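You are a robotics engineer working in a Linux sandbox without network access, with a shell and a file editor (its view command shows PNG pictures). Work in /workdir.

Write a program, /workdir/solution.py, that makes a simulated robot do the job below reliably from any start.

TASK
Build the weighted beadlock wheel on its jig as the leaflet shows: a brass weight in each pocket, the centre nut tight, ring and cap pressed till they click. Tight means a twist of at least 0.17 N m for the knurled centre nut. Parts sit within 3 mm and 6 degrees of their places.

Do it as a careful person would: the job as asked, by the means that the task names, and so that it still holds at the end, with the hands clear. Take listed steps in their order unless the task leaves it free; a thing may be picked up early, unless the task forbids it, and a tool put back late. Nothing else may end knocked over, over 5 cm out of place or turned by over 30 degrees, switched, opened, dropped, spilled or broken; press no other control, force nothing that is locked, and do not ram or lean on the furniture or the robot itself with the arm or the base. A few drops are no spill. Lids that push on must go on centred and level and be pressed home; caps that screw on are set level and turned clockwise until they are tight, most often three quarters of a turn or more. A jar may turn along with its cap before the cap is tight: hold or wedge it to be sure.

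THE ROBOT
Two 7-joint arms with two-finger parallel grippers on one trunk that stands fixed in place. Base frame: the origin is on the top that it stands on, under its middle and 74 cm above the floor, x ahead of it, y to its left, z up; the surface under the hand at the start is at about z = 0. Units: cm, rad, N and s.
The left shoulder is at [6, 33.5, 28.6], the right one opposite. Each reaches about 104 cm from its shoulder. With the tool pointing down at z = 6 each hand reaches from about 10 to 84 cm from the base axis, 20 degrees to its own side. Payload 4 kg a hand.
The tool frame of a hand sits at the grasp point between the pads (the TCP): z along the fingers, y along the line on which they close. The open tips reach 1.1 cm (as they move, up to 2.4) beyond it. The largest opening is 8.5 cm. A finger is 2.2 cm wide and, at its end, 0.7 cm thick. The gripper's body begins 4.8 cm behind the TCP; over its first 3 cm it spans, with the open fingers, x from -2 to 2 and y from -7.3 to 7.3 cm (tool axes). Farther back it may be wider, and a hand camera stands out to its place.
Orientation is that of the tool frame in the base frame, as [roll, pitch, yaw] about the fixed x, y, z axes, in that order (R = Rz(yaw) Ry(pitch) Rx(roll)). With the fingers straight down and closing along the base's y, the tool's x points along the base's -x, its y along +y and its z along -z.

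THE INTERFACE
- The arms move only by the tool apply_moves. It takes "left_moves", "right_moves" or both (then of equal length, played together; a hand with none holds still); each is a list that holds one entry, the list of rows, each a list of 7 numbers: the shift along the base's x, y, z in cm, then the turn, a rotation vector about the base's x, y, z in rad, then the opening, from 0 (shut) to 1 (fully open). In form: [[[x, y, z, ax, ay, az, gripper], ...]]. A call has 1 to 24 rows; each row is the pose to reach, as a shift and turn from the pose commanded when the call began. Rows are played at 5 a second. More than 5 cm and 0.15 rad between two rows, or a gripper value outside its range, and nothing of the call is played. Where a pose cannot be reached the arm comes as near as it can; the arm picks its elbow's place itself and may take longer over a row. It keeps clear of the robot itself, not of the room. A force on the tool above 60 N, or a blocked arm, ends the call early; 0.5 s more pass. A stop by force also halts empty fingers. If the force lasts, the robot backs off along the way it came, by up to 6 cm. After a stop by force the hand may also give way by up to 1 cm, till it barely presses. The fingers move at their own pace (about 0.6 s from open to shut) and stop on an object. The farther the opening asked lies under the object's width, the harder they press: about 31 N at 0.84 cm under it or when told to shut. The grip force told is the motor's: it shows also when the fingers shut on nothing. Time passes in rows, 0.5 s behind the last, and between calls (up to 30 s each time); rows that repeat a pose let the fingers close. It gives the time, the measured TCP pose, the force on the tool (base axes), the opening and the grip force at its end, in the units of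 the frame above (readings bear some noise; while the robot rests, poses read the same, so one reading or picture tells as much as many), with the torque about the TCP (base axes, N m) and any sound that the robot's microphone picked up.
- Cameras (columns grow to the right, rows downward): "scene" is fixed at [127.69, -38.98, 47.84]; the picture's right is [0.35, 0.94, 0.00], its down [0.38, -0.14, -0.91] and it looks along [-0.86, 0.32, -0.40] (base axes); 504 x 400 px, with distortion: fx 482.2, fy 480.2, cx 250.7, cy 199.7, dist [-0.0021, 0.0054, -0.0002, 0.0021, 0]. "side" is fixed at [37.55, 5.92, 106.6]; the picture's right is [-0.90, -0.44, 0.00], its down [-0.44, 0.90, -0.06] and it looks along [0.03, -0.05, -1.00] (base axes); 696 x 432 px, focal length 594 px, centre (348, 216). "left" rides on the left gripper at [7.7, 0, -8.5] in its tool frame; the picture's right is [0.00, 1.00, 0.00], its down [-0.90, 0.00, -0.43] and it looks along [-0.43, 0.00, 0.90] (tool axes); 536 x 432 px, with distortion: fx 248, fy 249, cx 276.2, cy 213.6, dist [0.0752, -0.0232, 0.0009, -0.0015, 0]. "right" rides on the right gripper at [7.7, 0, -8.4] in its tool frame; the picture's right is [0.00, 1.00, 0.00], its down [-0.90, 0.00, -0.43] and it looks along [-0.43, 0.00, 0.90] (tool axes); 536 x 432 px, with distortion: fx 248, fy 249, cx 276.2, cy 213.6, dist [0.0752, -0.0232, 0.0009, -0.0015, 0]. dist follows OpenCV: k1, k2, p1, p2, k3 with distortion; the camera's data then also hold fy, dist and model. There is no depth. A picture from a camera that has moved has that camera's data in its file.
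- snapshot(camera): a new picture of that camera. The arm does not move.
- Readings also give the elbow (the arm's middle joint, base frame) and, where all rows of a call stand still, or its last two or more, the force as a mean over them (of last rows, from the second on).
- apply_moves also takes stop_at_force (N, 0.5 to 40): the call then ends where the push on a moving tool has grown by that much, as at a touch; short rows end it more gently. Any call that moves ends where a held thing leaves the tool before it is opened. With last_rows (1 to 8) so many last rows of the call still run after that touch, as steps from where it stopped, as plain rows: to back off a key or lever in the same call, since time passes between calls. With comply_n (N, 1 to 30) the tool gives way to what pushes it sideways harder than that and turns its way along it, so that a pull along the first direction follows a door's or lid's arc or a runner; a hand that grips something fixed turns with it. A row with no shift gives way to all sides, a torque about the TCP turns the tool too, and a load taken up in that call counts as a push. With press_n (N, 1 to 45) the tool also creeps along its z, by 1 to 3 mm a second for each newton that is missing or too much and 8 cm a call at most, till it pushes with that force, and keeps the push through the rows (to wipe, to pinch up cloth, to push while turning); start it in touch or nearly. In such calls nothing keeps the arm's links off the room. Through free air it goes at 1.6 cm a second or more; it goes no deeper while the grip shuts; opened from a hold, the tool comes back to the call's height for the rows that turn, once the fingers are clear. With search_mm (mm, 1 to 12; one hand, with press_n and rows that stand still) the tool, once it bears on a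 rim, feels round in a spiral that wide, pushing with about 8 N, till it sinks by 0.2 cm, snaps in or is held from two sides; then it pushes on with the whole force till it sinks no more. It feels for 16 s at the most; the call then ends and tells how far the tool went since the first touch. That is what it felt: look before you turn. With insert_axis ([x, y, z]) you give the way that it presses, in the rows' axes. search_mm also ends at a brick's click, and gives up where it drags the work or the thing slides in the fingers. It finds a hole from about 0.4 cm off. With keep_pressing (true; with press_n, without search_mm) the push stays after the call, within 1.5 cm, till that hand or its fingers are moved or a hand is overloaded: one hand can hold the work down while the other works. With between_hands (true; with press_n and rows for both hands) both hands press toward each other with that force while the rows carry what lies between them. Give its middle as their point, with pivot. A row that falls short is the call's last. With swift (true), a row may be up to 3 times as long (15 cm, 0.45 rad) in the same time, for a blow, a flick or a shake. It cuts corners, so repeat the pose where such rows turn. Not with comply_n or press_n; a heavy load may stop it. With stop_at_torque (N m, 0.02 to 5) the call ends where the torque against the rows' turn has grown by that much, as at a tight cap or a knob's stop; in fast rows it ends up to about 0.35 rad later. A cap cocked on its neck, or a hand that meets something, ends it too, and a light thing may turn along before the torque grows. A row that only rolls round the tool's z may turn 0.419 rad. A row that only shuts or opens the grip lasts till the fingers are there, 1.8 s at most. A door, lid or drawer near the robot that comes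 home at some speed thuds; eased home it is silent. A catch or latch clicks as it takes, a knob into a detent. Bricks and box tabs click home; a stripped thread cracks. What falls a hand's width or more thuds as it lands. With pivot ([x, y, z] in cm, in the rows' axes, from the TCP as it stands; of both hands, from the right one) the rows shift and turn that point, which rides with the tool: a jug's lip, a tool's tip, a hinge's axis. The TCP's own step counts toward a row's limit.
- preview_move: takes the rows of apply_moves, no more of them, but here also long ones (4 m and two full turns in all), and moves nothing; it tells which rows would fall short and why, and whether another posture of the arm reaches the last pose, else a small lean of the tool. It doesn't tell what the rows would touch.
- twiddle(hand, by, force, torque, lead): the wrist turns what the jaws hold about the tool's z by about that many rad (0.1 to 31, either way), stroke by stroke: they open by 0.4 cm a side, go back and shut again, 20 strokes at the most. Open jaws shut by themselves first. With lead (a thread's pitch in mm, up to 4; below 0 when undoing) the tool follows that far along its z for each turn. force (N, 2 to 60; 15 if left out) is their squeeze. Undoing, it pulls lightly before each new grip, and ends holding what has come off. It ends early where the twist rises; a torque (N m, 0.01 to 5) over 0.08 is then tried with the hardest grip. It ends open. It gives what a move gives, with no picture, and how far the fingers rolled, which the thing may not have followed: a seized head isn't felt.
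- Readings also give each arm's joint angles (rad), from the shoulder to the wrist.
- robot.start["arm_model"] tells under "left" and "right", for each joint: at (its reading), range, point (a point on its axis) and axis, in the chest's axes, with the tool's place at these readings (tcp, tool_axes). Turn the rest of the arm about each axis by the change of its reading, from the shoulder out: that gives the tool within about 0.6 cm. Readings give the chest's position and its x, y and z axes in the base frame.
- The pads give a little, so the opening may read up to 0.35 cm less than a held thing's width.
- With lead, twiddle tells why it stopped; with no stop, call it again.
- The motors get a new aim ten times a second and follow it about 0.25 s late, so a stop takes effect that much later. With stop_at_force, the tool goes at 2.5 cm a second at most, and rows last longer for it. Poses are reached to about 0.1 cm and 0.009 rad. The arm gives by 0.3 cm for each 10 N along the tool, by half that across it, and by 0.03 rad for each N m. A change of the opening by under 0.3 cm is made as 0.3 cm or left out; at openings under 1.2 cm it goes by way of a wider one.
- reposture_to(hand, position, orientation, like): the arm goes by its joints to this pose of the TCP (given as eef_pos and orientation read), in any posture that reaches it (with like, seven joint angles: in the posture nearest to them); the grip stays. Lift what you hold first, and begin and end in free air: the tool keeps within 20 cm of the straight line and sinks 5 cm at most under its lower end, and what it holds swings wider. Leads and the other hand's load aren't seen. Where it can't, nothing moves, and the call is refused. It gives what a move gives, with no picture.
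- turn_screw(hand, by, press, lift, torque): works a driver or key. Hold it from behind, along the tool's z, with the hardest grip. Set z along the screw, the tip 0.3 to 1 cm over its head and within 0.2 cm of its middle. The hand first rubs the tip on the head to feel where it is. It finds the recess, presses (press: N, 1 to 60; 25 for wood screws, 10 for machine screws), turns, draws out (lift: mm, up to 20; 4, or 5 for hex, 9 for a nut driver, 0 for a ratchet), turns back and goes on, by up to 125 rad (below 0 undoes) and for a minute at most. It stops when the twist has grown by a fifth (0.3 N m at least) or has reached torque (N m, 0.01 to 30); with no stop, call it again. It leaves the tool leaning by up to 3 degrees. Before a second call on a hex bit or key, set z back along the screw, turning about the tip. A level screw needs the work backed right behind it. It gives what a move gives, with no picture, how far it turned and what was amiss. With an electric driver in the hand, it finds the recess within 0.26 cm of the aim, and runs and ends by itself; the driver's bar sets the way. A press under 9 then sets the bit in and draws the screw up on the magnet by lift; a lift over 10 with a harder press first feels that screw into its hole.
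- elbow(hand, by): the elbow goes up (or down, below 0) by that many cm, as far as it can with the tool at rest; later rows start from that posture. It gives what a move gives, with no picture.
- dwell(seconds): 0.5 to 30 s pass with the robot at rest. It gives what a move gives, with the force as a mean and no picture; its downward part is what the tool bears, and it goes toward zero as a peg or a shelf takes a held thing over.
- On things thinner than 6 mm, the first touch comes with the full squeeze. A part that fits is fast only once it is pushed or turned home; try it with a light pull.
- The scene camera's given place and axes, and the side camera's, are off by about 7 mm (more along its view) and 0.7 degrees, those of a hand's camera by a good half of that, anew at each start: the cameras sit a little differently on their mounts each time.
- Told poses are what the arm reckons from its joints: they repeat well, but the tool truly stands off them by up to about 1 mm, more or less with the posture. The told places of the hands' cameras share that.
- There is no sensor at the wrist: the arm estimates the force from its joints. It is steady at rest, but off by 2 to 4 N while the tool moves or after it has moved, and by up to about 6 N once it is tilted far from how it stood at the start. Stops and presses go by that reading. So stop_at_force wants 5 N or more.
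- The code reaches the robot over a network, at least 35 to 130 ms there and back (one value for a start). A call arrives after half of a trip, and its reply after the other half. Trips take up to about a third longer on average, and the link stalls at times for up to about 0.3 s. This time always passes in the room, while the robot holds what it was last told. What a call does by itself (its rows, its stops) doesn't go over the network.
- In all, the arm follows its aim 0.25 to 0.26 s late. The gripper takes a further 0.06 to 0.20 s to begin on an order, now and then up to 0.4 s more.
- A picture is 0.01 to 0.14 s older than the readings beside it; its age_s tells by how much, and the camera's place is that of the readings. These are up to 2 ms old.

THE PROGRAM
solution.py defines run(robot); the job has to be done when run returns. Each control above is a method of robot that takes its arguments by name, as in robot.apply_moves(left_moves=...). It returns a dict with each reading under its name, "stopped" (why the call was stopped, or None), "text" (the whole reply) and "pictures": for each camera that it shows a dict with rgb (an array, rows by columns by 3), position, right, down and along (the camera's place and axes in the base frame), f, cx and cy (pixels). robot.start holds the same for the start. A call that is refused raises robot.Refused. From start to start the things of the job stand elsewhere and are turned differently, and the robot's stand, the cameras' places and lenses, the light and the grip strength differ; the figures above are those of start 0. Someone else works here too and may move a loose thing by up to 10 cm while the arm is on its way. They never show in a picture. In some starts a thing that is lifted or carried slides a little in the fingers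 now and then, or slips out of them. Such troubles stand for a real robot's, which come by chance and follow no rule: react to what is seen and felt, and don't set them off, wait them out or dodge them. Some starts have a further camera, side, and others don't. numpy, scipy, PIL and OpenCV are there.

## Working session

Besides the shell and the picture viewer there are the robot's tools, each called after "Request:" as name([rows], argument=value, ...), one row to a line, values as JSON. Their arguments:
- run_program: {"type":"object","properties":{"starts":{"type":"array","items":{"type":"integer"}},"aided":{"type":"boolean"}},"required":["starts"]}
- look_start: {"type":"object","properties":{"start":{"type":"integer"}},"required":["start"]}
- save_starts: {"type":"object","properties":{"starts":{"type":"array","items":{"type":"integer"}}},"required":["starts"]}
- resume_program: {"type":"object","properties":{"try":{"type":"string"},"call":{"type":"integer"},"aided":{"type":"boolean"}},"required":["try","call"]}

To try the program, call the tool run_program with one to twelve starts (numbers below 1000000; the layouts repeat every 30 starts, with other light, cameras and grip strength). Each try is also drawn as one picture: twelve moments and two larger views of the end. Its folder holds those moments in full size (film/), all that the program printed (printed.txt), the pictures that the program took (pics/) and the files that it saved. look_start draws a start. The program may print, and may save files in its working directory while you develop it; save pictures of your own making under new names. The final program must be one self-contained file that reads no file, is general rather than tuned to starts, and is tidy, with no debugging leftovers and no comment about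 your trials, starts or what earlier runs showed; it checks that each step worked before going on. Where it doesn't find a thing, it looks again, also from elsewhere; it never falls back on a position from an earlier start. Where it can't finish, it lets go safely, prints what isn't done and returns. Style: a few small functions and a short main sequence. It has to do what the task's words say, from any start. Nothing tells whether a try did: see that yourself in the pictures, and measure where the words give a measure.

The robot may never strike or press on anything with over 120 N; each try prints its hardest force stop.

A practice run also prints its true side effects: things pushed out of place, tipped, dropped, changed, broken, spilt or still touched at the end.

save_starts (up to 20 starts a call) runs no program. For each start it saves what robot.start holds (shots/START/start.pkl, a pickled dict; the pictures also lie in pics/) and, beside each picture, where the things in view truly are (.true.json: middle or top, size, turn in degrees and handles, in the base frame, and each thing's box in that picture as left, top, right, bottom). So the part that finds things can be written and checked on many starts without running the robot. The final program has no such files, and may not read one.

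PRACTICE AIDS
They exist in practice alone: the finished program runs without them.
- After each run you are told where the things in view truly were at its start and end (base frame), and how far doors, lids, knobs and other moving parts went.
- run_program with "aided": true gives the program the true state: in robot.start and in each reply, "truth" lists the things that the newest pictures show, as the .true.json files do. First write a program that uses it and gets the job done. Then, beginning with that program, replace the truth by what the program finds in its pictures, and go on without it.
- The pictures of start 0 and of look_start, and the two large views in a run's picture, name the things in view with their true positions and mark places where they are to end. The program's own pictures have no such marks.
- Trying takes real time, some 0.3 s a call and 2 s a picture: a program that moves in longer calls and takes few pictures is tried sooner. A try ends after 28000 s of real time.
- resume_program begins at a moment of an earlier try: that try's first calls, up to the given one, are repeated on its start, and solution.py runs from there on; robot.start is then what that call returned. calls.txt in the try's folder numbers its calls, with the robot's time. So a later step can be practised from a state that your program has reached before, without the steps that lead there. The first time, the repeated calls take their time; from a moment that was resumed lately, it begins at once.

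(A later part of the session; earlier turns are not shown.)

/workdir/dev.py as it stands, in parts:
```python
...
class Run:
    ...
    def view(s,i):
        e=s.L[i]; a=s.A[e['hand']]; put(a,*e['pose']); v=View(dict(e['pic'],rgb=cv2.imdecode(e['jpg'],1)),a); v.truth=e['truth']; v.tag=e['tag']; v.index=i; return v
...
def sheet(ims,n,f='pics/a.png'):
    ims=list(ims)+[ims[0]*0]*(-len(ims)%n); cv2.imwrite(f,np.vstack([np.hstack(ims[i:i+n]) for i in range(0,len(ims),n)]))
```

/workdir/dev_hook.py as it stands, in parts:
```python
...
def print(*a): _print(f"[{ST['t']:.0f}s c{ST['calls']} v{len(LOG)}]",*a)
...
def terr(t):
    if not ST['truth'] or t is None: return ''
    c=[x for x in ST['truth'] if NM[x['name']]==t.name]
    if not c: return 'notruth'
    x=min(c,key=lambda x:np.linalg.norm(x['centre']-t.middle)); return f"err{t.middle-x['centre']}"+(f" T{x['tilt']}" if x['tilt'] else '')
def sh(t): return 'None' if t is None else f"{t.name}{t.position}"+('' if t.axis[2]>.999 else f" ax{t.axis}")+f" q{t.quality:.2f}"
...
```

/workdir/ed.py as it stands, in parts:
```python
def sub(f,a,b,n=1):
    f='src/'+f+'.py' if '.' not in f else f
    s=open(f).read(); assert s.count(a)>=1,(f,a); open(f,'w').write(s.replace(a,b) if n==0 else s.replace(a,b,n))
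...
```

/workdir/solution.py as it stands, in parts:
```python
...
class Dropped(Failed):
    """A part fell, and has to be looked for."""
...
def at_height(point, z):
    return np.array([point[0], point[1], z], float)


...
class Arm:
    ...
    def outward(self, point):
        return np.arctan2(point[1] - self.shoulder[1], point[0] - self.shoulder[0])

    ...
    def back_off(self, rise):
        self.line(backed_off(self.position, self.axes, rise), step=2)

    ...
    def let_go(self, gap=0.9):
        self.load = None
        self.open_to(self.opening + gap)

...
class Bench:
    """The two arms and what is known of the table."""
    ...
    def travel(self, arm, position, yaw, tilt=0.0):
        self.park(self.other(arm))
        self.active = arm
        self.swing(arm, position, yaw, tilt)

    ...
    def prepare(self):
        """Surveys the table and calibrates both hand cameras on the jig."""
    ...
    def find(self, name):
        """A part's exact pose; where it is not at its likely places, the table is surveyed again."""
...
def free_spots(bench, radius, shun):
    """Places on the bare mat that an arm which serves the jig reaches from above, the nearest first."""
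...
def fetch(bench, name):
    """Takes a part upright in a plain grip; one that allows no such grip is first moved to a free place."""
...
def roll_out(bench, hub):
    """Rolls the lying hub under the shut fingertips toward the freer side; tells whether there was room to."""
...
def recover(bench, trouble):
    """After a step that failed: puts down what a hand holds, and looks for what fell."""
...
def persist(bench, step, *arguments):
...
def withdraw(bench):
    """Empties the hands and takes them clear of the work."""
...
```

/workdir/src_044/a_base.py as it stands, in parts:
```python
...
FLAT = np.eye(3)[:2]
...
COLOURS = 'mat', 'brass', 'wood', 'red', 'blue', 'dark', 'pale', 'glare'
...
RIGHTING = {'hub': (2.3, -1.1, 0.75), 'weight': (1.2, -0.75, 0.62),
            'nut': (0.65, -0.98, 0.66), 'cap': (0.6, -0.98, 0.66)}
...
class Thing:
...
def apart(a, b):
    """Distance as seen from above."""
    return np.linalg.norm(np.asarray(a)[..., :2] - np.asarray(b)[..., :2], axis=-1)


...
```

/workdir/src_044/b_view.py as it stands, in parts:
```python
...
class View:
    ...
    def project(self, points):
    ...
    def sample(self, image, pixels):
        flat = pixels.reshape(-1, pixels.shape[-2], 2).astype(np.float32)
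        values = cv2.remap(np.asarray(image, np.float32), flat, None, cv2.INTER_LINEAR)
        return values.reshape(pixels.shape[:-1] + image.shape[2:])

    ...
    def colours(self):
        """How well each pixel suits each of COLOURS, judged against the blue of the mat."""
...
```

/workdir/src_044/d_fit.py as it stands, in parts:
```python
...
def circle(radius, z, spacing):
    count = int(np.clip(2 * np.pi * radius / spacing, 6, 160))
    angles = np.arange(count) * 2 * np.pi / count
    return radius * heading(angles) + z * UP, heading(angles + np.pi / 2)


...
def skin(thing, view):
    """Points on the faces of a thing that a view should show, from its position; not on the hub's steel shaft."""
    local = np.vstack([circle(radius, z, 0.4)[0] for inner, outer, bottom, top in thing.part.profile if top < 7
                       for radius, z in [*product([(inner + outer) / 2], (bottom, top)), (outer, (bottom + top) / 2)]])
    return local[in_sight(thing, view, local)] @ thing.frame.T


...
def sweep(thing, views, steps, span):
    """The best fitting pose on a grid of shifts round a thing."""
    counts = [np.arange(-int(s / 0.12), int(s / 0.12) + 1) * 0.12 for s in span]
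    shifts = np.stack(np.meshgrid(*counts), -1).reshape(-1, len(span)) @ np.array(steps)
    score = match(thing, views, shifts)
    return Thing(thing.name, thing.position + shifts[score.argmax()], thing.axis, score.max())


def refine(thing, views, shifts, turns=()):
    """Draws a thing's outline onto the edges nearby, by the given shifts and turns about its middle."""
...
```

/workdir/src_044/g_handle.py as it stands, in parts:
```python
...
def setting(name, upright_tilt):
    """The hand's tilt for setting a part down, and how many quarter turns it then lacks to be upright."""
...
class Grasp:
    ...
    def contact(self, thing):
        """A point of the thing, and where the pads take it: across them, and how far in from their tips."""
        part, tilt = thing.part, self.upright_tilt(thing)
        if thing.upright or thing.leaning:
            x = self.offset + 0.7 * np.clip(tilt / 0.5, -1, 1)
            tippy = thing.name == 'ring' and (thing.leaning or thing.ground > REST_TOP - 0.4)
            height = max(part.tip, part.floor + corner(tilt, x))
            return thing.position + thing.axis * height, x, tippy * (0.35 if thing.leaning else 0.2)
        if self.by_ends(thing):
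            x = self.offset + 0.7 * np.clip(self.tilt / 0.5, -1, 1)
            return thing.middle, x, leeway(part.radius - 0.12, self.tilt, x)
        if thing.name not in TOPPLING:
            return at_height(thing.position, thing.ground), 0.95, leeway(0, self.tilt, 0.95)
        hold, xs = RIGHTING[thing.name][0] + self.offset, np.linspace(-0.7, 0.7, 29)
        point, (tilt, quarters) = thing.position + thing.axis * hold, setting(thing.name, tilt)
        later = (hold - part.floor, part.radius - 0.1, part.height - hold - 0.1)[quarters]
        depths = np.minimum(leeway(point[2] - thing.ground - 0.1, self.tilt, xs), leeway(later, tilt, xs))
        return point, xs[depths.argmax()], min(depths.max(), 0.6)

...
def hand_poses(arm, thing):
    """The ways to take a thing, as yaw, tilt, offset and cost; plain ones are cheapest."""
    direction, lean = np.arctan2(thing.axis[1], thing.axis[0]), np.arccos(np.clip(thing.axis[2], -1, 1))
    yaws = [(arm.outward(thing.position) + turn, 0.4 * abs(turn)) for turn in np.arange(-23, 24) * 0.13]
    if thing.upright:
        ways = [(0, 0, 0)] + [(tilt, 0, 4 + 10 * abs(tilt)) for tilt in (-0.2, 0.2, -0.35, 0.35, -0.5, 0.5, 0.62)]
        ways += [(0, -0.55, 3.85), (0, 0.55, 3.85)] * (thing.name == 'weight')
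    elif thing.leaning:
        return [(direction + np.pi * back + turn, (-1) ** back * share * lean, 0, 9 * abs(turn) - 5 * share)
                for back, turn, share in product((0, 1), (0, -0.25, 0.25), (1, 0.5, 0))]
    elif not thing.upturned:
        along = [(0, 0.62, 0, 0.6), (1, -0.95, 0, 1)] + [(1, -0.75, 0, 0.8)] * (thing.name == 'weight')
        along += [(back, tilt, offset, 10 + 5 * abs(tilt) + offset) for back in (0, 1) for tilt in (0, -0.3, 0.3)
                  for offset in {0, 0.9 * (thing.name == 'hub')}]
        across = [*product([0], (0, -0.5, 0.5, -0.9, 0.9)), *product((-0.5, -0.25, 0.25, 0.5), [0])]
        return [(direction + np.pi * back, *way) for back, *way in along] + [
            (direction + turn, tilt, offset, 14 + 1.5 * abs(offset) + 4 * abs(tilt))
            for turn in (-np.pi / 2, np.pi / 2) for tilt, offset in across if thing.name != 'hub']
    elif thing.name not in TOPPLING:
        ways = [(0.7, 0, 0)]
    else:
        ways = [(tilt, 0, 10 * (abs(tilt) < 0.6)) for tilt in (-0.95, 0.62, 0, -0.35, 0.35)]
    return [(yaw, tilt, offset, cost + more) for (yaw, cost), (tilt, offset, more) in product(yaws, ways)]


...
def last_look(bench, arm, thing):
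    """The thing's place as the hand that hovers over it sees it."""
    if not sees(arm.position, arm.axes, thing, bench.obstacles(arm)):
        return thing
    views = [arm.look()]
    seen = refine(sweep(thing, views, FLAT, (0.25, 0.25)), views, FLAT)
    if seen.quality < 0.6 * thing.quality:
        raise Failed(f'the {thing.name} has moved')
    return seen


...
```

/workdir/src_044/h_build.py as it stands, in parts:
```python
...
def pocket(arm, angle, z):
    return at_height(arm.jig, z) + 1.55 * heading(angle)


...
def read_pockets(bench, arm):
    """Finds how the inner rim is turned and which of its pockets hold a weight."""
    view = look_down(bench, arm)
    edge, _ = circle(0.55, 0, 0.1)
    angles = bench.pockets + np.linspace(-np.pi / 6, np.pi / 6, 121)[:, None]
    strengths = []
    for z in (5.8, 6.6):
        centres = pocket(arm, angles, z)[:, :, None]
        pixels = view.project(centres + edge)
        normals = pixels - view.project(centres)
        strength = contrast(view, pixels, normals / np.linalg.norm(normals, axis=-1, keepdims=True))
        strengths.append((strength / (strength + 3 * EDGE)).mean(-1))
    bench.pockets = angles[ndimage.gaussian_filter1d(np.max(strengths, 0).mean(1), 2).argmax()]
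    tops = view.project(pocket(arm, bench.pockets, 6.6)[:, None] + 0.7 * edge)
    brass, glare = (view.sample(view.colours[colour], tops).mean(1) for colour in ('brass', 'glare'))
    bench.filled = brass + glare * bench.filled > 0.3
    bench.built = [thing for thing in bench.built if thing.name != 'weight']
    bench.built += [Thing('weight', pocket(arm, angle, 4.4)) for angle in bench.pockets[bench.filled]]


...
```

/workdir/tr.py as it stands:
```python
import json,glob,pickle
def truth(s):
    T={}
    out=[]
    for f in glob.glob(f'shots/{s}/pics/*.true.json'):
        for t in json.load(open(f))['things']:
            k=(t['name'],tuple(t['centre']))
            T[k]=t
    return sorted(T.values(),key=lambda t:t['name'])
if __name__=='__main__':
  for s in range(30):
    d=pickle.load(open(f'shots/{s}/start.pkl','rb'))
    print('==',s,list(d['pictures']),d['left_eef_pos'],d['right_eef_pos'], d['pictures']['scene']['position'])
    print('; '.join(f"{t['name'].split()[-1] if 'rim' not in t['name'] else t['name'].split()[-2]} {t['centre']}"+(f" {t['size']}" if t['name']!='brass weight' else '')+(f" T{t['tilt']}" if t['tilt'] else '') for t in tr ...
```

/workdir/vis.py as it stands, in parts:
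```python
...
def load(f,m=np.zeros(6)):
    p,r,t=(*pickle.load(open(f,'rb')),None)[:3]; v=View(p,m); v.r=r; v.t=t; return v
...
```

View /workdir/pics/a.png

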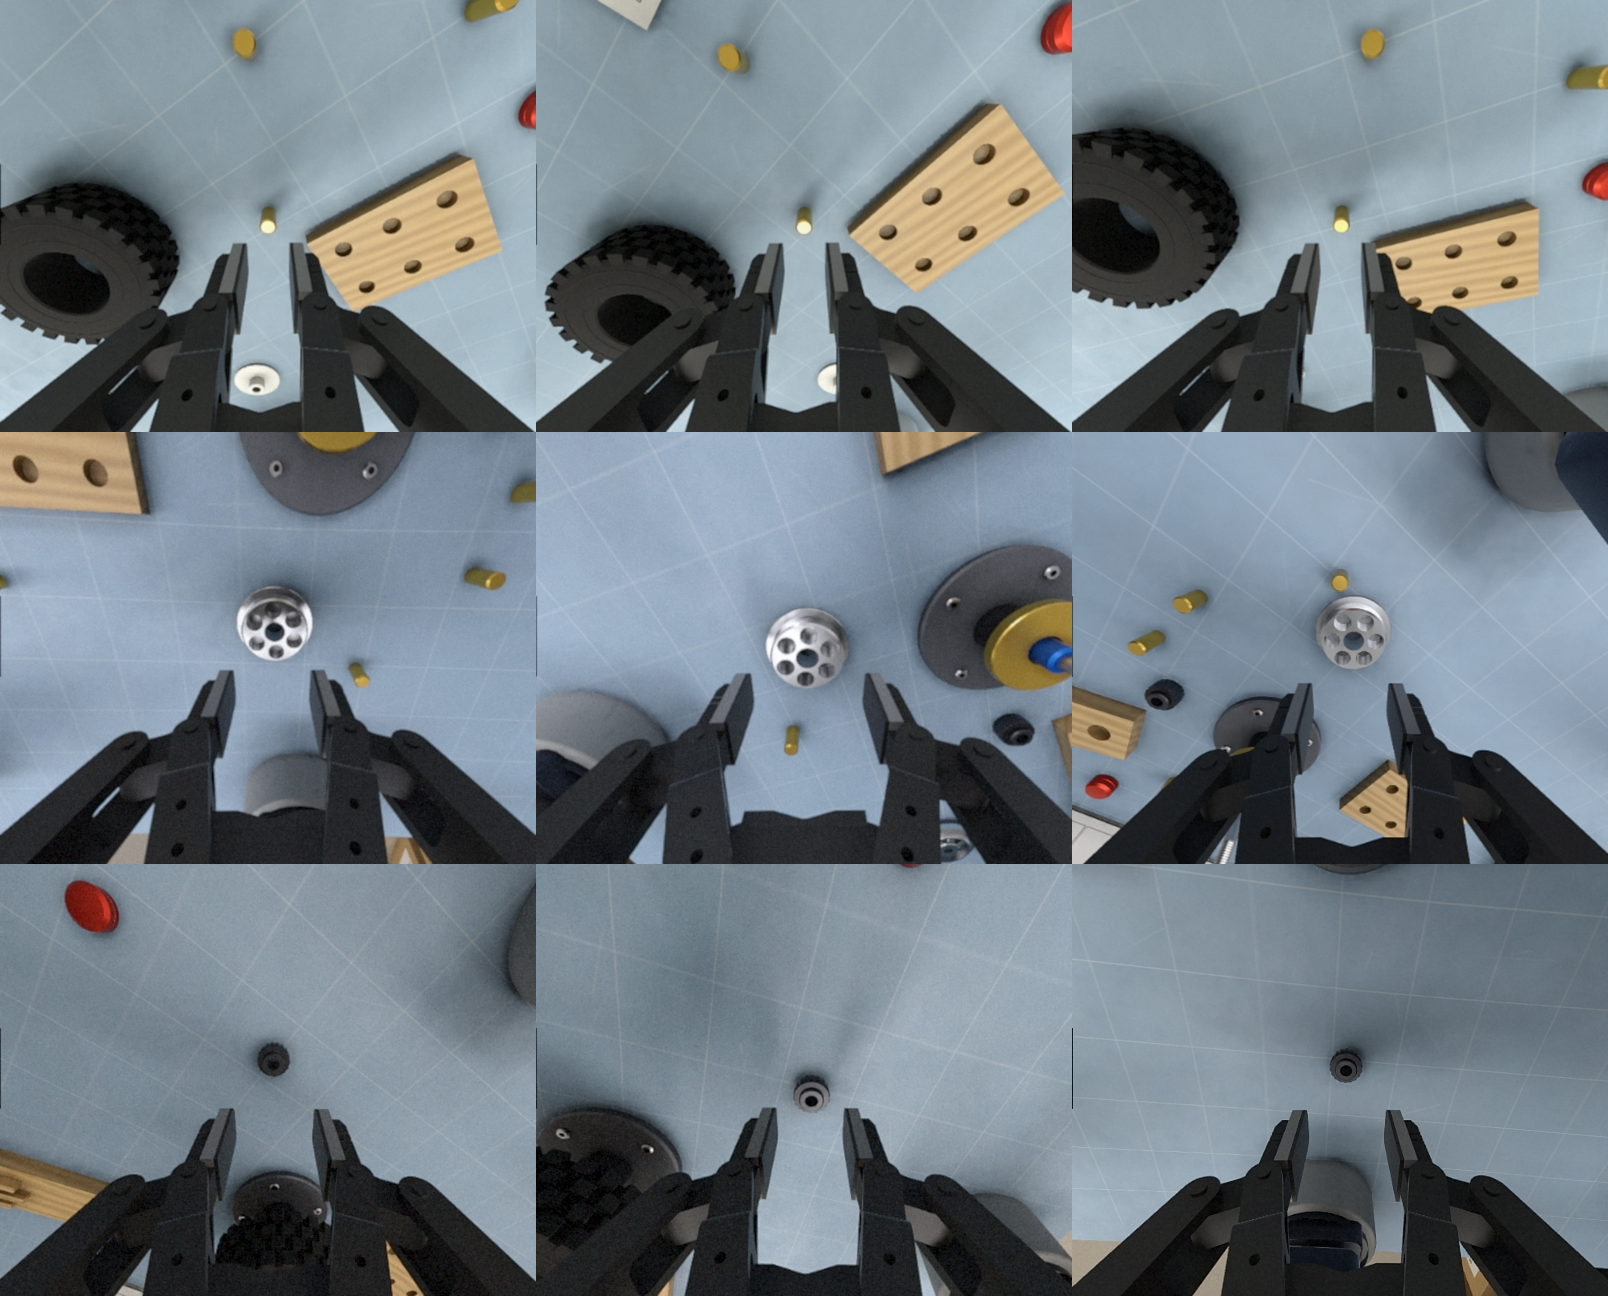

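```bash
cd /workdir && cat > t_e.py <<'E'
exec(open('dev.py').read())
R=Run('runs/044_start325')
for i in 76,79,82:
    v=R.view(i); t=Thing('weight',np.array([30.98,17.78,0])); f=skin(t,v); px=v.project(t.position+f)
    print(i); 
    for p,q in list(zip(f,px))[::2]:
        c,r=np.rint(q).astype(int); print(p.round(1),v.rgb[r,c],{k:round(float(v.colours[k][r,c]),1) for k in COLOURS if v.colours[k][r,c]>.15})
    print('mat',np.median(v.rgb[:200].reshape(-1,3),0))
E
python t_e.py
```

```text
76
[0.5 0.  1. ] [69 66 34] {'brass': 1.0}
[-0.4 -0.4  1. ] [101 103  85] {'pale': 1.0}
[ 0.4 -0.4  1. ] [70 63 29] {'brass': 1.0}
[0.1 0.2 2.2] [246 246 194] {'pale': 0.9, 'glare': 0.3}
[-0.2  0.   2.2] [247 246 182] {'brass': 0.4, 'pale': 0.3}
[ 0.1 -0.2  2.2] [245 244 185] {'brass': 0.3, 'pale': 0.5}
[0.2 0.3 2.1] [221 215 168] {'pale': 0.7}
[-0.4  0.   2.1] [234 233 174] {'brass': 0.3, 'pale': 0.5}
[ 0.2 -0.3  2.1] [191 178 120] {'brass': 0.6, 'wood': 0.2}
mat [116. 136. 146.]
79
[0.5 0.  1. ] [68 68 51] {'brass': 0.2, 'dark': 0.7}
[-0.4 -0.4  1. ] [100 105  89] {'pale': 1.0}
[ 0.4 -0.4  1. ] [64 60 27] {'brass': 1.0}
[0.1 0.2 2.2] [244 244 206] {'pale': 1.0, 'glare': 0.4}
[-0.2  0.   2.2] [242 242 200] {'pale': 1.0, 'glare': 0.2}
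[ 0.1 -0.2  2.2] [242 242 190] {'pale': 0.8}
[0.2 0.3 2.1] [212 209 172] {'pale': 1.0}
[-0.4  0.   2.1] [243 242 203] {'pale': 1.0, 'glare': 0.3}
[ 0.2 -0.3  2.1] [198 181 118] {'brass': 0.6, 'wood': 0.3}
mat [117. 136. 143.]
82
[0.5 0.  1. ] [71 66 33] {'brass': 1.0}
[-0.  -0.5  1. ] [86 91 75] {'dark': 0.4, 'pale': 0.6}
[0.2 0.  2.2] [245 241 132] {'brass': 1.0}
[-0.1  0.2  2.2] [245 245 138] {'brass': 1.0}
[-0.1 -0.2  2.2] [246 246 138] {'brass': 1.0}
[0.4 0.  2.1] [221 201 105] {'brass': 1.0}
[-0.2  0.3  2.1] [246 242 149] {'brass': 1.0}
[-0.2 -0.3  2.1] [229 221 140] {'brass': 1.0}
mat [117. 137. 147.]
```

```bash
cd /workdir && cat > t_pk.py <<'E'
exec(open('dev.py').read())
import re
rows=[]
for d in sorted(glob.glob('runs/04[124]_start*')+glob.glob('runs/03[3-8]_start*')):
    try: R=Run(d)
    except Exception as e: continue
    for l in open(d+'/log.txt'):
        if m:=re.search(r'v(\d+)\]\s+pockets phase (\S+) filled \[(.*?)\]',l):
            v=R.view(int(m[1])-1); ang=np.radians(float(m[2]))+np.arange(6)*np.pi/3; F=np.array(m[3].split(),int)
            edge,_=circle(.55,0,.1); tops=v.project(pocket(v.arm,ang,6.6)[:,None]+.7*edge)
            b,g=(v.sample(v.colours[c],tops).mean(1) for c in('brass','glare')); rgb=v.sample(v.rgb,tops).mean(1); mat=np.median(v.rgb[:200].reshape(-1,3),0)
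            for k in range(6): rows.append((d[5:],int(m[1])-1,k,F[k],b[k],g[k],*rgb[k],*mat))
pickle.dump(rows,open('pk.pkl','wb'))
E
python t_pk.py; cat > t_e.py <<'E'
import pickle,numpy as np
rows=pickle.load(open('pk.pkl','rb')); A=np.array([r[3:] for r in rows],float); F=A[:,0]>0
print(F.sum(),(~F).sum()); print('filled brass',np.percentile(A[F,1],[0,.2,1,5,50]).round(2),'empty',np.percentile(A[~F,1],[50,95,99,99.8,100]).round(2))
for i in np.argsort(np.where(F,A[:,1],9))[:10]: print(rows[i][:4],A[i,1:3].round(2),A[i,3:].round())
for i in np.argsort(np.where(F,9,-A[:,1]))[:5]: print(rows[i][:4],A[i,1:3].round(2),A[i,3:].round())
E
python t_e.py
```

```text
1191 1257
filled brass [0.68 0.71 0.76 0.88 1.  ] empty [0. 0. 0. 0. 0.]
('041_start302', 87, 3, np.int64(1)) [0.68 0.  ] [167. 143.  79.  92. 106. 123.]
('044_start325', 73, 0, np.int64(1)) [0.69 0.  ] [133. 107.  49. 118. 138. 149.]
('041_start302', 75, 0, np.int64(1)) [0.71 0.  ] [ 94.  78.  36.  84. 103. 122.]
('041_start310', 89, 0, np.int64(1)) [0.71 0.  ] [179. 148.  75. 112. 131. 140.]
('041_start310', 89, 5, np.int64(1)) [0.72 0.  ] [201. 186. 116. 112. 131. 140.]
('044_start325', 73, 1, np.int64(1)) [0.72 0.  ] [149. 120.  52. 118. 138. 149.]
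('038_start252', 87, 0, np.int64(1)) [0.73 0.  ] [125. 112.  55. 114. 152. 180.]
('038_start246', 110, 3, np.int64(1)) [0.73 0.02] [202. 167.  87. 103. 121. 131.]
('041_start311', 61, 0, np.int64(1)) [0.73 0.  ] [103.  83.  35. 125. 129. 142.]
('041_start303', 92, 5, np.int64(1)) [0.73 0.  ] [107.  83.  34.  92. 105. 110.]
('044_start328', 61, 1, np.int64(0)) [0. 0.] [ 67.  59.  53. 124. 131. 131.]
('038_start250', 112, 4, np.int64(0)) [0. 0.] [ 79.  72.  65. 104. 113. 115.]
('038_start250', 128, 5, np.int64(0)) [0. 0.] [ 81.  74.  67.  93.  99. 100.]
('038_start250', 134, 5, np.int64(0)) [0. 0.] [ 97.  89.  80. 100. 109. 110.]
('042_start313', 63, 2, np.int64(0)) [0. 0.] [ 75.  74.  74. 100. 105. 115.]
```

```bash
cd /workdir && cat > t_ll.py <<'E'
exec(open('dev.py').read())
import re
out=[]
for d in sorted(glob.glob('runs/04[124]_start*')):
    R=Run(d); L=open(d+'/log.txt').read().split('\n')
    for n,l in enumerate(L):
        if m:=re.search(r'v(\d+)\]\s+inspect .*? -> ([a-z ]+)\[(.*?)\] q(\S+)',l):
            i=int(m[1])
            if i<len(R.L) and R.L[i]['tag']=='hover '+m[2]:
                V=[R.view(i)]; t=Thing(m[2],np.array(m[3].split(),float)); s=refine(sweep(t,V,FLAT,(.25,.25)),V,FLAT)
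                out.append((s.quality/float(m[4]),d[5:],i,m[2],round(s.quality,2),round(float(apart(s.position,t.position)),2),'moved' in L[n+1]))
for o in sorted(out)[:22]: print(o)
print(len(out))
E
python t_ll.py
```

```text
Traceback (most recent call last):
  File "/workdir/t_ll.py", line 10, in <module>
    V=[R.view(i)]; t=Thing(m[2],np.array(m[3].split(),float)); s=refine(sweep(t,V,FLAT,(.25,.25)),V,FLAT)
                                ~~~~~~~~^^^^^^^^^^^^^^^^^^^^
ValueError: could not convert string to float: ']'
```

```bash
cd /workdir && sed -i 's/\\\[(\.\*?)\\\] q/\\[([^]]*)\\] q/' t_ll.py && python t_ll.py
```

```text
(np.float64(0.0), '042_start314', 39, 'disc', np.float64(0.0), 0.27, True)
(np.float64(0.04013525055090704), '042_start321', 48, 'inner rim', np.float64(0.02), 0.27, True)
(np.float64(0.06056428353480558), '044_start354', 41, 'disc', np.float64(0.04), 0.25, True)
(np.float64(0.5376468913269288), '044_start325', 76, 'weight', np.float64(0.24), 0.01, True)
(np.float64(0.5518996379778643), '044_start325', 79, 'weight', np.float64(0.2), 0.04, True)
(np.float64(0.6248785563627945), '041_start310', 80, 'weight', np.float64(0.31), 0.07, False)
(np.float64(0.6257904115336993), '044_start328', 104, 'weight', np.float64(0.34), 0.03, False)
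(np.float64(0.6816693029436881), '042_start323', 52, 'weight', np.float64(0.36), 0.06, False)
(np.float64(0.7433593606671326), '044_start339', 121, 'cap', np.float64(0.42), 0.23, False)
(np.float64(0.7489451250317483), '044_start335', 34, 'weight', np.float64(0.34), 0.02, False)
(np.float64(0.7573495622589665), '041_start300', 85, 'weight', np.float64(0.39), 0.05, False)
(np.float64(0.7613891107393459), '041_start310', 68, 'weight', np.float64(0.35), 0.01, False)
(np.float64(0.7621770313414293), '044_start324', 136, 'nut', np.float64(0.43), 0.14, False)
(np.float64(0.7650121065000616), '044_start357', 102, 'outer rim', np.float64(0.37), 0.02, False)
(np.float64(0.7680129977356249), '042_start313', 119, 'nut', np.float64(0.45), 0.11, False)
(np.float64(0.7700972949309397), '042_start321', 135, 'nut', np.float64(0.43), 0.06, False)
(np.float64(0.7758374929323238), '041_start310', 86, 'weight', np.float64(0.37), 0.06, False)
(np.float64(0.7893196075973774), '044_start327', 102, 'outer rim', np.float64(0.41), 0.08, False)
(np.float64(0.7894136867358351), '044_start329', 51, 'disc', np.float64(0.5), 0.14, False)
(np.float64(0.7901963539269671), '042_start317', 70, 'weight', np.float64(0.46), 0.11, False)
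(np.float64(0.7964308214412644), '042_start314', 126, 'ring', np.float64(0.5), 0.06, False)
(np.float64(0.7965542451462446), '041_start307', 92, 'weight', np.float64(0.36), 0.1, False)
666
```

```bash
cd /workdir && cat > t_e.py <<'E'
from ed import *
sub('src/g_handle.py','seen.quality < 0.6 * thing.quality','seen.quality < 0.4 * thing.quality')
sub('src/h_build.py','brass + glare * bench.filled > 0.3','brass + glare * bench.filled > 0.2')
E
python t_e.py; cat ex_hub.py; cat ex_fault.py; grep -n "== hub\|picked" runs/044_start335/log.txt | head -5 | cut -c1-150; grep -n "== hub" runs/044_start3{26,29,28,39}/log.txt
```

```text
def experiment(b):
    a=b.arms[1]; a.asked=0; a.load=Thing('hub',np.array([0.11,0,3.7]),np.array([0,0,-1.]))
    def go(z,axes,off=0,**k): return a.feel(at_height(a.jig+off,z)-axes@a.load.position,axes,**k)
    def state(): return f"{(a.held.position-a.jig)} Fz{a.reading['right_wrist_force'][2]} Tz{a.reading['right_wrist_torque'][2]}"
    for n,(rel,force,torque) in enumerate([(0,15,.3),(.25,15,.3),(.5,15,.3),(.75,15,.3),(0,10,.3),(.25,10,.3),(.5,10,.3),(.75,10,.3)]):
        axes=tool_axes(a.outward(a.jig)+rel); a.line(at_height(a.position,8.2)); a.line(at_height(a.jig,4.6)-axes@a.load.position,axes); out=[(a.held.position-a.jig)[:2]]
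        for z in (4.0,3.6,3.35,3.15): go(z,axes); out.append((a.held.position-a.jig)[:2])
        print('descent',*out); go(2.6,axes,step=.1); print('touch',state())
        if a.held.position[2]>2.7:
            turns=[Rotation.from_rotvec(UP*t).as_matrix()@axes for t in np.linspace(.05,1.2,24)]
            a.play([(at_height(a.jig-t@a.load.position,a.position[2]),t) for t in turns],press_n=force,stop_at_torque=torque)
            print('turned',round(wrap(a.yaw-a.outward(a.jig)),2),state()); a.press(force); print('pressed',state())

FAULT=dict(rng=None,armed=None,p=0.3)
_play=Arm.play
def play(self,poses,**o):
    F=FAULT
    if F['rng'] is None: F['rng']=np.random.default_rng(int(abs(self.robot.start['pictures']['scene']['position'][0])*1e4)+SEED)
    if self.load and F['armed'] is not None and not o and len(poses)>1:
        if F['armed']>=min(len(poses),20): F['armed']-=len(poses); F['armed']=max(F['armed'],0)
        else:
            k=F['armed']; F['armed']=None; lost=self.load; w=min(self.opening+1.2,8.5)
            rows=[[*(p-self.position),*Rotation.from_matrix(a@self.axes.T).as_rotvec(),(w if i>=k else 0)/8.5] for i,(p,a) in enumerate(poses[:k+3])]
            self.reading=self.robot.apply_moves(**{self.hand+'_moves':[np.array(rows).tolist()]})
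            self.load=None; self.open_to(w); print('INJECT',lost.name,self.position,'d',round(apart(self.position,self.jig)))
            raise Dropped(f'the {lost.name} was let go')
    return _play(self,poses,**o)
Arm.play=play
_take=Arm.take_in
def take(self,t):
    _take(self,t); F=FAULT; p=F['p']*(0.5 if t.name=='weight' else 1)*(1 if t.upright else 0.3)
    F['armed']=int(F['rng'].integers(2,14)) if F['rng'].random()<p else None
Arm.take_in=take
_lg=Arm.let_go
def lg(self,*a): FAULT['armed']=None; _lg(self,*a)
Arm.let_go=lg
_stock=Bench.take_stock
def stock(b,v):
    _stock(b,v); print('   true odd:',[(NM[t['name']],t['centre'],t['tilt']) for t in {(x['name'],tuple(x['centre'])):x for e in LOG[-len(v):] for x in e['truth'] or []}.values() if t['tilt']>4 and t['name']!='leaflet'])
Bench.take_stock=stock
7:[176s c92 v36]   picked right rel0.5 tilt0 off0.55 gap1.1 o1.07 load weight[ 0.48 -0.    3.82] ax[-0.  0. -1.] q0.00
10:[186s c97 v36] == hub
13:[205s c110 v40]   picked right rel0.0 tilt0 off0 gap1.1 o1.36 load hub[-0.02  0.01  3.74] ax[-0. -0. -1.] q0.00
20:[241s c133 v45]   picked right rel-0.5 tilt0 off0 gap1.1 o4.91 load disc[0.01 0.   2.23] ax[-0. -0. -1.] q0.00
28:[286s c162 v52]   picked right rel0.0 tilt0 off0 gap1.1 o4.64 load inner rim[-0.01  0.    2.84] ax[ 0. -0. -1.] q0.00
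runs/044_start326/log.txt:5:[150s c78 v32] == hub
runs/044_start329/log.txt:15:[213s c113 v40] == hub
runs/044_start328/log.txt:11:[192s c98 v36] == hub
runs/044_start339/log.txt:5:[155s c78 v32] == hub
```

```bash
cd /workdir && cat > ex_roll.py <<'E'

def _run(robot):
    b=Bench(robot); b.prepare()
    arm=fetch(b,'hub')
    spot=free_spots(b,6,[])[0]; yaw=arm.outward(spot)
    b.travel(arm,at_height(spot,7.5),yaw,0.6); arm.let_go(1.5); robot.dwell(seconds=2); arm.back_off(8)
    recover(b,Dropped('x'))
    for _ in range(2):
        hub=b.find('hub'); print('HUB',sh(hub),terr(hub))
        if hub.upright: return
        roll_out(b,hub)
    hub=b.find('hub'); print('HUB',sh(hub),terr(hub))
    persist(b,build,'hub'); withdraw(b)
E
cat src/*.py dev_hook.py ex_roll.py > solution.py
```

```text
(no output)
```

Request:
run_program(starts=[26,18], aided=true)

```text
start 26: the program ran to its end; ended at 173 s after 92 calls; force stops 0; side effects: hex hub is still touched; picture: runs/045_start26/film.png
truly, at the start (base frame, cm): hex hub middle [43.8, -31.3, 3.9], turned -41.0 degrees; brass disc middle [40.5, 9.6, 0.4], turned 97.0 degrees; inner rim middle [18.5, 2.5, 0.9], turned -114.0 degrees; trail tyre middle [26.2, 36.1, 1.9], turned -83.0 degrees; retaining plate middle [41.1, 25.8, 0.6], turned -18.0 degrees; spoked outer rim middle [24.3, -22.5, 0.6], turned -117.0 degrees; brass weight middle [14.8, -4.2, 1.1], turned 73.0 degrees; brass weight middle [40.9, -4.3, 1.1], turned -1.0 degrees; brass weight middle [27.0, -11.9, 1.1], turned -151.0 degrees; brass weight middle [20.9, 21.2, 1.1], turned 178.0 degrees; brass weight middle [22.3, -10.9, 1.1], turned 72.0 degrees; brass weight middle [35.0, 30.8, 1.1], turned -106.0 degrees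; beadlock ring middle [39.2, -21.1, 2.5], turned -78.0 degrees; knurled centre nut middle [31.2, -9.2, 0.8], turned 18.0 degrees; hub cap middle [45.2, -9.3, 0.6], turned -172.0 degrees; leaflet middle [60.2, -4.5, 13.3], turned -91.0 degrees
truly, at the end (base frame, cm): hex hub middle [43.7, -31.2, 10.5], turned -40.0 degrees; brass disc middle [40.5, 9.6, 0.4], turned 97.0 degrees; inner rim middle [18.5, 2.5, 0.9], turned -114.0 degrees; trail tyre middle [26.2, 36.1, 1.9], turned -83.0 degrees; retaining plate middle [41.1, 25.8, 0.6], turned -18.0 degrees; spoked outer rim middle [24.3, -22.5, 0.6], turned -117.0 degrees; brass weight middle [14.8, -4.2, 1.1], turned 73.0 degrees; brass weight middle [40.9, -4.3, 1.1], turned -1.0 degrees; brass weight middle [27.0, -11.9, 1.1], turned -151.0 degrees; brass weight middle [20.9, 21.2, 1.1], turned 178.0 degrees; brass weight middle [22.3, -10.9, 1.1], turned 72.0 degrees; brass weight middle [35.0, 30.8, 1.1], turned -106.0 degrees; beadlock ring middle [39.2, -21.1, 2.5], turned -78.0 degrees; knurled centre nut middle [31.2, -9.2, 0.8], turned 18.0 degrees; hub cap middle [45.2, -9.3, 0.6], turned -172.0 degrees; ring rest middle [38.3, -17.0, 1.1], turned -78.0 degrees

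start 18: the program ran to its end; ended at 742 s after 339 calls; force stops 0; side effects: none; picture: runs/045_start18/film.png
truly, at the start (base frame, cm): hex hub middle [18.3, -3.1, 3.9], turned 8.0 degrees; brass disc middle [11.4, 2.2, 0.4], turned -73.0 degrees; inner rim middle [11.6, 16.0, 0.9], turned 64.0 degrees; trail tyre middle [39.6, 24.3, 1.9], turned -122.0 degrees; retaining plate middle [22.6, -10.0, 0.6], turned 60.0 degrees; spoked outer rim middle [14.4, -19.2, 0.6], turned 71.0 degrees; brass weight middle [37.7, -0.3, 1.1], turned 127.0 degrees; brass weight middle [30.8, -21.2, 1.1], turned 98.0 degrees; brass weight middle [36.3, 4.9, 1.1], turned -81.0 degrees; brass weight middle [44.6, 4.3, 1.1], turned -144.0 degrees; brass weight middle [37.4, 9.2, 1.1], turned -140.0 degrees; brass weight middle [40.8, 5.9, 1.1], turned -121.0 degrees; beadlock ring middle [39.9, -27.7, 2.5], turned -76.0 degrees; knurled centre nut middle [31.4, -44.2, 0.8], turned 10.0 degrees; hub cap middle [41.2, -10.9, 0.6], turned -153.0 degrees; ring rest middle [38.9, -23.6, 1.1], turned -76.0 degrees
truly, at the end (base frame, cm): hex hub middle [30.5, -10.0, 6.1], turned -85.0 degrees; brass disc middle [11.4, 2.2, 0.4], turned -73.0 degrees; inner rim middle [11.6, 16.0, 0.9], turned 64.0 degrees; trail tyre middle [39.6, 24.3, 1.9], turned -122.0 degrees; retaining plate middle [22.6, -10.0, 0.6], turned 60.0 degrees; spoked outer rim middle [14.4, -19.2, 0.6], turned 71.0 degrees; brass weight middle [37.7, -0.3, 1.1], turned 127.0 degrees; brass weight middle [30.8, -21.2, 1.1], turned 98.0 degrees; brass weight middle [36.3, 4.9, 1.1], turned -81.0 degrees; brass weight middle [44.6, 4.3, 1.1], turned -144.0 degrees; brass weight middle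 [37.4, 9.2, 1.1], turned -140.0 degrees; brass weight middle [40.8, 5.9, 1.1], turned -121.0 degrees; beadlock ring middle [39.9, -27.7, 2.5], turned -76.0 degrees; knurled centre nut middle [31.4, -44.2, 0.8], turned 10.0 degrees; hub cap middle [41.2, -10.9, 0.6], turned -153.0 degrees
```

```bash
cd /workdir && tail -n 9 runs/045_start26/log.txt | cut -c1-200; grep -v stock runs/045_start18/log.txt | cut -c1-220 | tail -n 62
```

```text
    ~~~~~~~~^^^^^^^^^^^^^^^^^^^^^^^^^^^^^^^^^
  File "solution.py", line 918, in travel
    self.swing(arm, position, yaw, tilt)
    ~~~~~~~~~~^^^^^^^^^^^^^^^^^^^^^^^^^^
  File "solution.py", line 902, in swing
    raise Failed(f'the {arm.hand} arm found no way to {position.round()}')
<run_path>.Failed: the right arm found no way to [ 54. -36.   8.]

[173s c92 v36] wall 283 cpu 13 MB 345
[120s c59 v24] cal left [ 0.6  -0.19 -0.24  0.25 -0.34  0.61] [ 30.51 -10.06   0.  ]
[151s c78 v32] cal right [ 0.07  0.   -0.06 -0.31 -0.01  0.41] [30.59 -9.96  0.  ]
[163s c82 v34]   inspect hub[18.5  -2.75] -> hub[18.33 -3.09  0.  ] q0.45 err[0.03 0.01 0.  ]
[174s c91 v36]   sight -0.18 q0.30 err[-0.02  0.14 -0.  ] o1.34
[175s c92 v36]   picked right rel0.0 tilt0 off0 gap1.1 o1.34 load hub[-0.06  0.    3.64] ax[ 0. -0. -1.] q0.00
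[280s c139 v54]   inspect hub[ 27.25 -28.25] -> hub[ 26.19 -28.83   1.32] ax[ 0.87  0.48 -0.11] q0.33 err[-0.01  0.03 -0.03] T97
[280s c139 v54] HUB hub[ 26.19 -28.83   1.32] ax[ 0.87  0.48 -0.11] q0.33 err[-0.01  0.03 -0.03] T97
[292s c141 v54]     ~  l  [26.64, -27.85, 4.75] F [-1.2, 1.3, -0.1] ['row 18: F'] 
[295s c142 v54]     ~  l {'press_n': 7} [28.41, -31.0, 4.67] F [-1.7, 0.9, 7.1] [] 
[297s c143 v54]   roll_out True
[304s c147 v56]   inspect hub[ 26.19 -28.83] -> hub[ 27.07 -30.4    1.32] ax[ 0.87  0.49 -0.11] q0.39 err[ 0.15 -0.2  -0.03] T97
[304s c147 v56] HUB hub[ 27.07 -30.4    1.32] ax[ 0.87  0.49 -0.11] q0.39 err[ 0.15 -0.2  -0.03] T97
[318s c150 v56]     ~  l {'press_n': 7} [29.35, -32.46, 4.69] F [0.2, 0.1, 7.8] [] 
[319s c151 v56]   roll_out True
[326s c155 v58]   inspect hub[ 27.07 -30.4 ] -> hub[ 28.3  -32.1    1.32] ax[ 0.86  0.5  -0.11] q0.32 err[ 0.24 -0.34 -0.03] T97
[326s c155 v58] HUB hub[ 28.3  -32.1    1.32] ax[ 0.86  0.5  -0.11] q0.32 err[ 0.24 -0.34 -0.03] T97
[326s c155 v58] == hub
[352s c162 v60]   inspect hub[ 28.3 -32.1] -> hub[ 28.35 -32.04   1.32] ax[ 0.84  0.53 -0.11] q0.34 err[ 0.22 -0.16 -0.03] T97
[367s c172 v61] Trying again, as the fingers missed the hub.
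[446s c210 v77] == hub
[468s c216 v79]   inspect hub[ 29.75 -31.5 ] -> hub[ 28.05 -32.42   1.32] ax[ 0.85  0.52 -0.11] q0.42 err[-0.05 -0.08  0.07] T97
[468s c216 v79]   roll_out False
[497s c229 v80] Trying again, as the fingers missed the hub.
[575s c267 v96] == hub
[597s c273 v98]   inspect hub[ 29.75 -31.5 ] -> hub[ 28.07 -32.44   1.32] ax[ 0.87  0.49 -0.11] q0.38 err[ 0.05 -0.24  0.07] T97
[597s c273 v98]   roll_out False
[614s c282 v100]   sight -0.39 q0.28 err[-0.03  0.01  0.07] T97 o1.41
[615s c283 v100]   picked left rel1.8 tilt0 off0 gap1.1 o1.41 load hub[-3.   -0.02  1.6 ] ax[0.99 0.   0.12] q0.00
[628s c286 v100]     ~  l  [28.95, -28.65, 3.11] F [-1.7, -0.3, 0.5] ['row 12: F'] 
[630s c288 v100]   put down hub[ 28.  -26.    1.2] ax[ 0.34 -0.94  0.  ] q0.00
[638s c292 v102]   inspect hub[ 28. -26.] -> hub[ 28.08 -26.25   1.2 ] ax[ 0.36 -0.93  0.  ] q0.32 err[ 0.1  -0.09  0.4 ] T97
[664s c304 v104]   sight 0.12 q0.25 err[ 0.26 -0.43  0.4 ] T97 o1.34
[665s c305 v104]   picked right rel-1.5 tilt0.62 off0 gap1.1 o1.34 load hub[-1.94 -0.02  3.27] ax[ 0.81  0.   -0.58] q0.00
[684s c309 v104]     ~  r  [60.15, -33.57, 3.99] F [-0.3, 2.1, 0.9] ['row 8: F'] 
[686s c310 v104]     ~  r  [60.15, -33.58, 3.99] F [-0.2, 1.9, 1.2] ['row 4: F'] 
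[688s c312 v104]   put down hub[ 60. -32.   0.] q0.00
[699s c317 v106]   inspect hub[ 60. -32.] -> hub[ 60.09 -32.12   0.  ] q0.42 err[ 0.09 -0.02  0.  ]
[710s c324 v108]   sight 0.00 q0.39 err[0.04 0.01 0.  ] o1.34
[712s c325 v108]   picked right rel-0.4 tilt0 off0 gap1.1 o1.34 load hub[0.01 0.01 3.72] ax[-0. -0. -1.] q0.00
[717s c327 v109]   sight -0.09 q0.32 err[-0.01  0.06  0.04] o1.34
[729s c335 v109]     ~  r  [30.52, -9.9, 6.55] F [0.2, 0.9, 1.5] ['row 9: F'] 
[734s c336 v109]     ~  r {'press_n': 10, 'stop_at_torque': 0.3} [30.49, -9.9, 5.79] F [-1.0, 0.8, -0.1] ['row 18: the torque grew by the amount asked'] 
[742s c339 v109] wall 1142 cpu 82 MB 369
```

```bash
cd /workdir && cat > t_e.py <<'E'
exec(open('dev.py').read())
R=Run('runs/045_start18'); ims=[]
for i in 58,59,60,78,79,98:
    v=R.view(i); a=v.arm; t=[x for x in v.truth if x['name']=='hex hub']
    print(i,v.tag[:12],a.hand,a.position,'yaw',round(a.yaw,2),'tilt',round(a.tilt,2),a.opening,t and (t[0]['centre'],t[0]['tilt'],t[0]['yaw']))
    ims.append(np.clip(255*(v.rgb/255.)**0.75,0,255).astype(np.uint8)[:,:,::-1].copy())
sheet(ims,3)
E
python t_e.py; sed -n '162,174p' runs/045_start18/calls.txt
```

```text
58 close hub 58 right [ 31.48 -29.05   8.97] yaw -1.44 tilt 0.0 4.03 ([31.4, -29.8, 0.9], 97, 125.0)
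59 close hub 58 right [ 31.63 -31.11   8.97] yaw 1.54 tilt 0.0 4.03 ([31.4, -29.8, 0.9], 97, 125.0)
60 hover hub right [ 31.63 -30.01   6.79] yaw 0.56 tilt -0.01 2.56 ([31.4, -29.8, 0.9], 97, 125.0)
78 close hub 77 left [ 30.74 -31.33   8.96] yaw -3.02 tilt 0.0 4.0 ([31.4, -30.3, 0.8], 97, 121.0)
79 hover hub right [ 30.89 -30.64   6.93] yaw 0.55 tilt 0.3 2.53 ([31.4, -30.3, 0.8], 97, 121.0)
98 hover hub left [ 30.73 -30.92   6.91] yaw 0.51 tilt 0.0 2.5 ([31.4, -30.3, 0.8], 97, 121.0)
162 352.1 s snapshot
163 359.1 s apply_moves
164 359.2 s snapshot
165 360.0 s apply_moves
166 361.5 s apply_moves
167 362.3 s apply_moves
168 363.0 s apply_moves
169 363.8 s apply_moves
170 364.9 s apply_moves
171 365.9 s apply_moves
172 367.0 s apply_moves
173 370.7 s apply_moves
174 375.9 s apply_moves
```

View /workdir/pics/a.png

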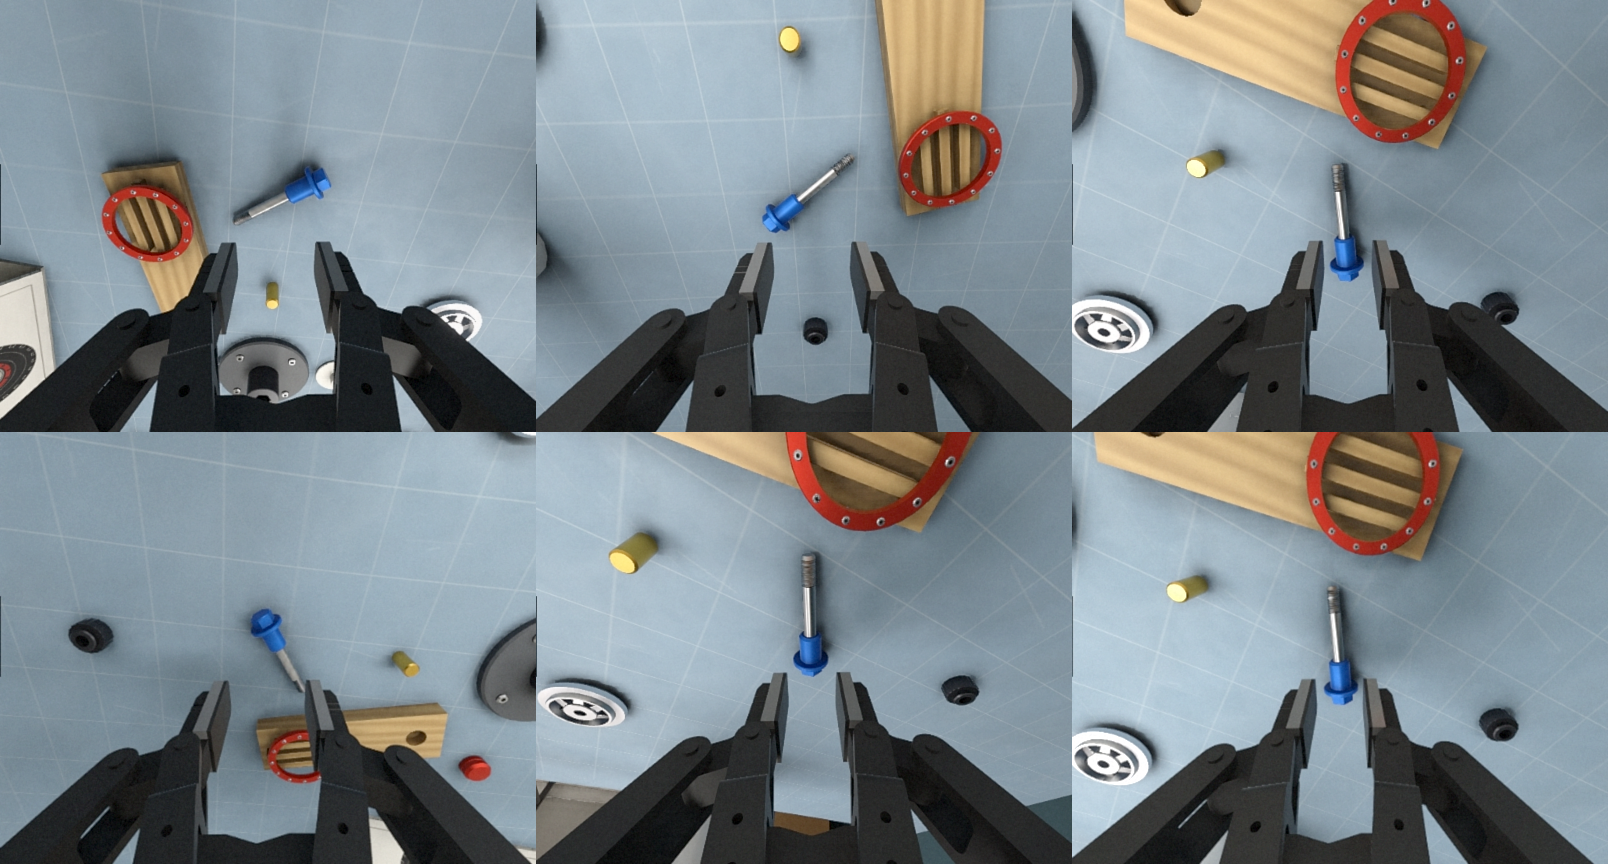

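```bash
cd /workdir && cat > t_e.py <<'E'
from ed import *
sub('src/g_handle.py','''        hold, xs = RIGHTING[thing.name][0] + self.offset, np.linspace(-0.7, 0.7, 29)
        point, (tilt, quarters) = thing.position + thing.axis * hold, setting(thing.name, tilt)
''','''        hold = RIGHTING[thing.name][0] + self.offset
        point, (tilt, quarters) = thing.position + thing.axis * hold, setting(thing.name, tilt)
        xs = np.zeros(1) if quarters and thing.name == 'hub' else np.linspace(-0.7, 0.7, 29)
''')
sub('src/g_handle.py',"for offset in {0, 0.9 * (thing.name == 'hub')}]","for offset in ((0.4, 0.9) if thing.name == 'hub' else [0])]")
E
python t_e.py; cat > ex_b.py <<'E'

def experiment(b):
    for a in b.arms: a.edges=b.survey.edges
    b.mishaps.add('hub'); persist(b,build,'hub'); withdraw(b)
E
python mk_ex.py runs/045_start18 ex_b.py 155
```

```text
(no output)
```

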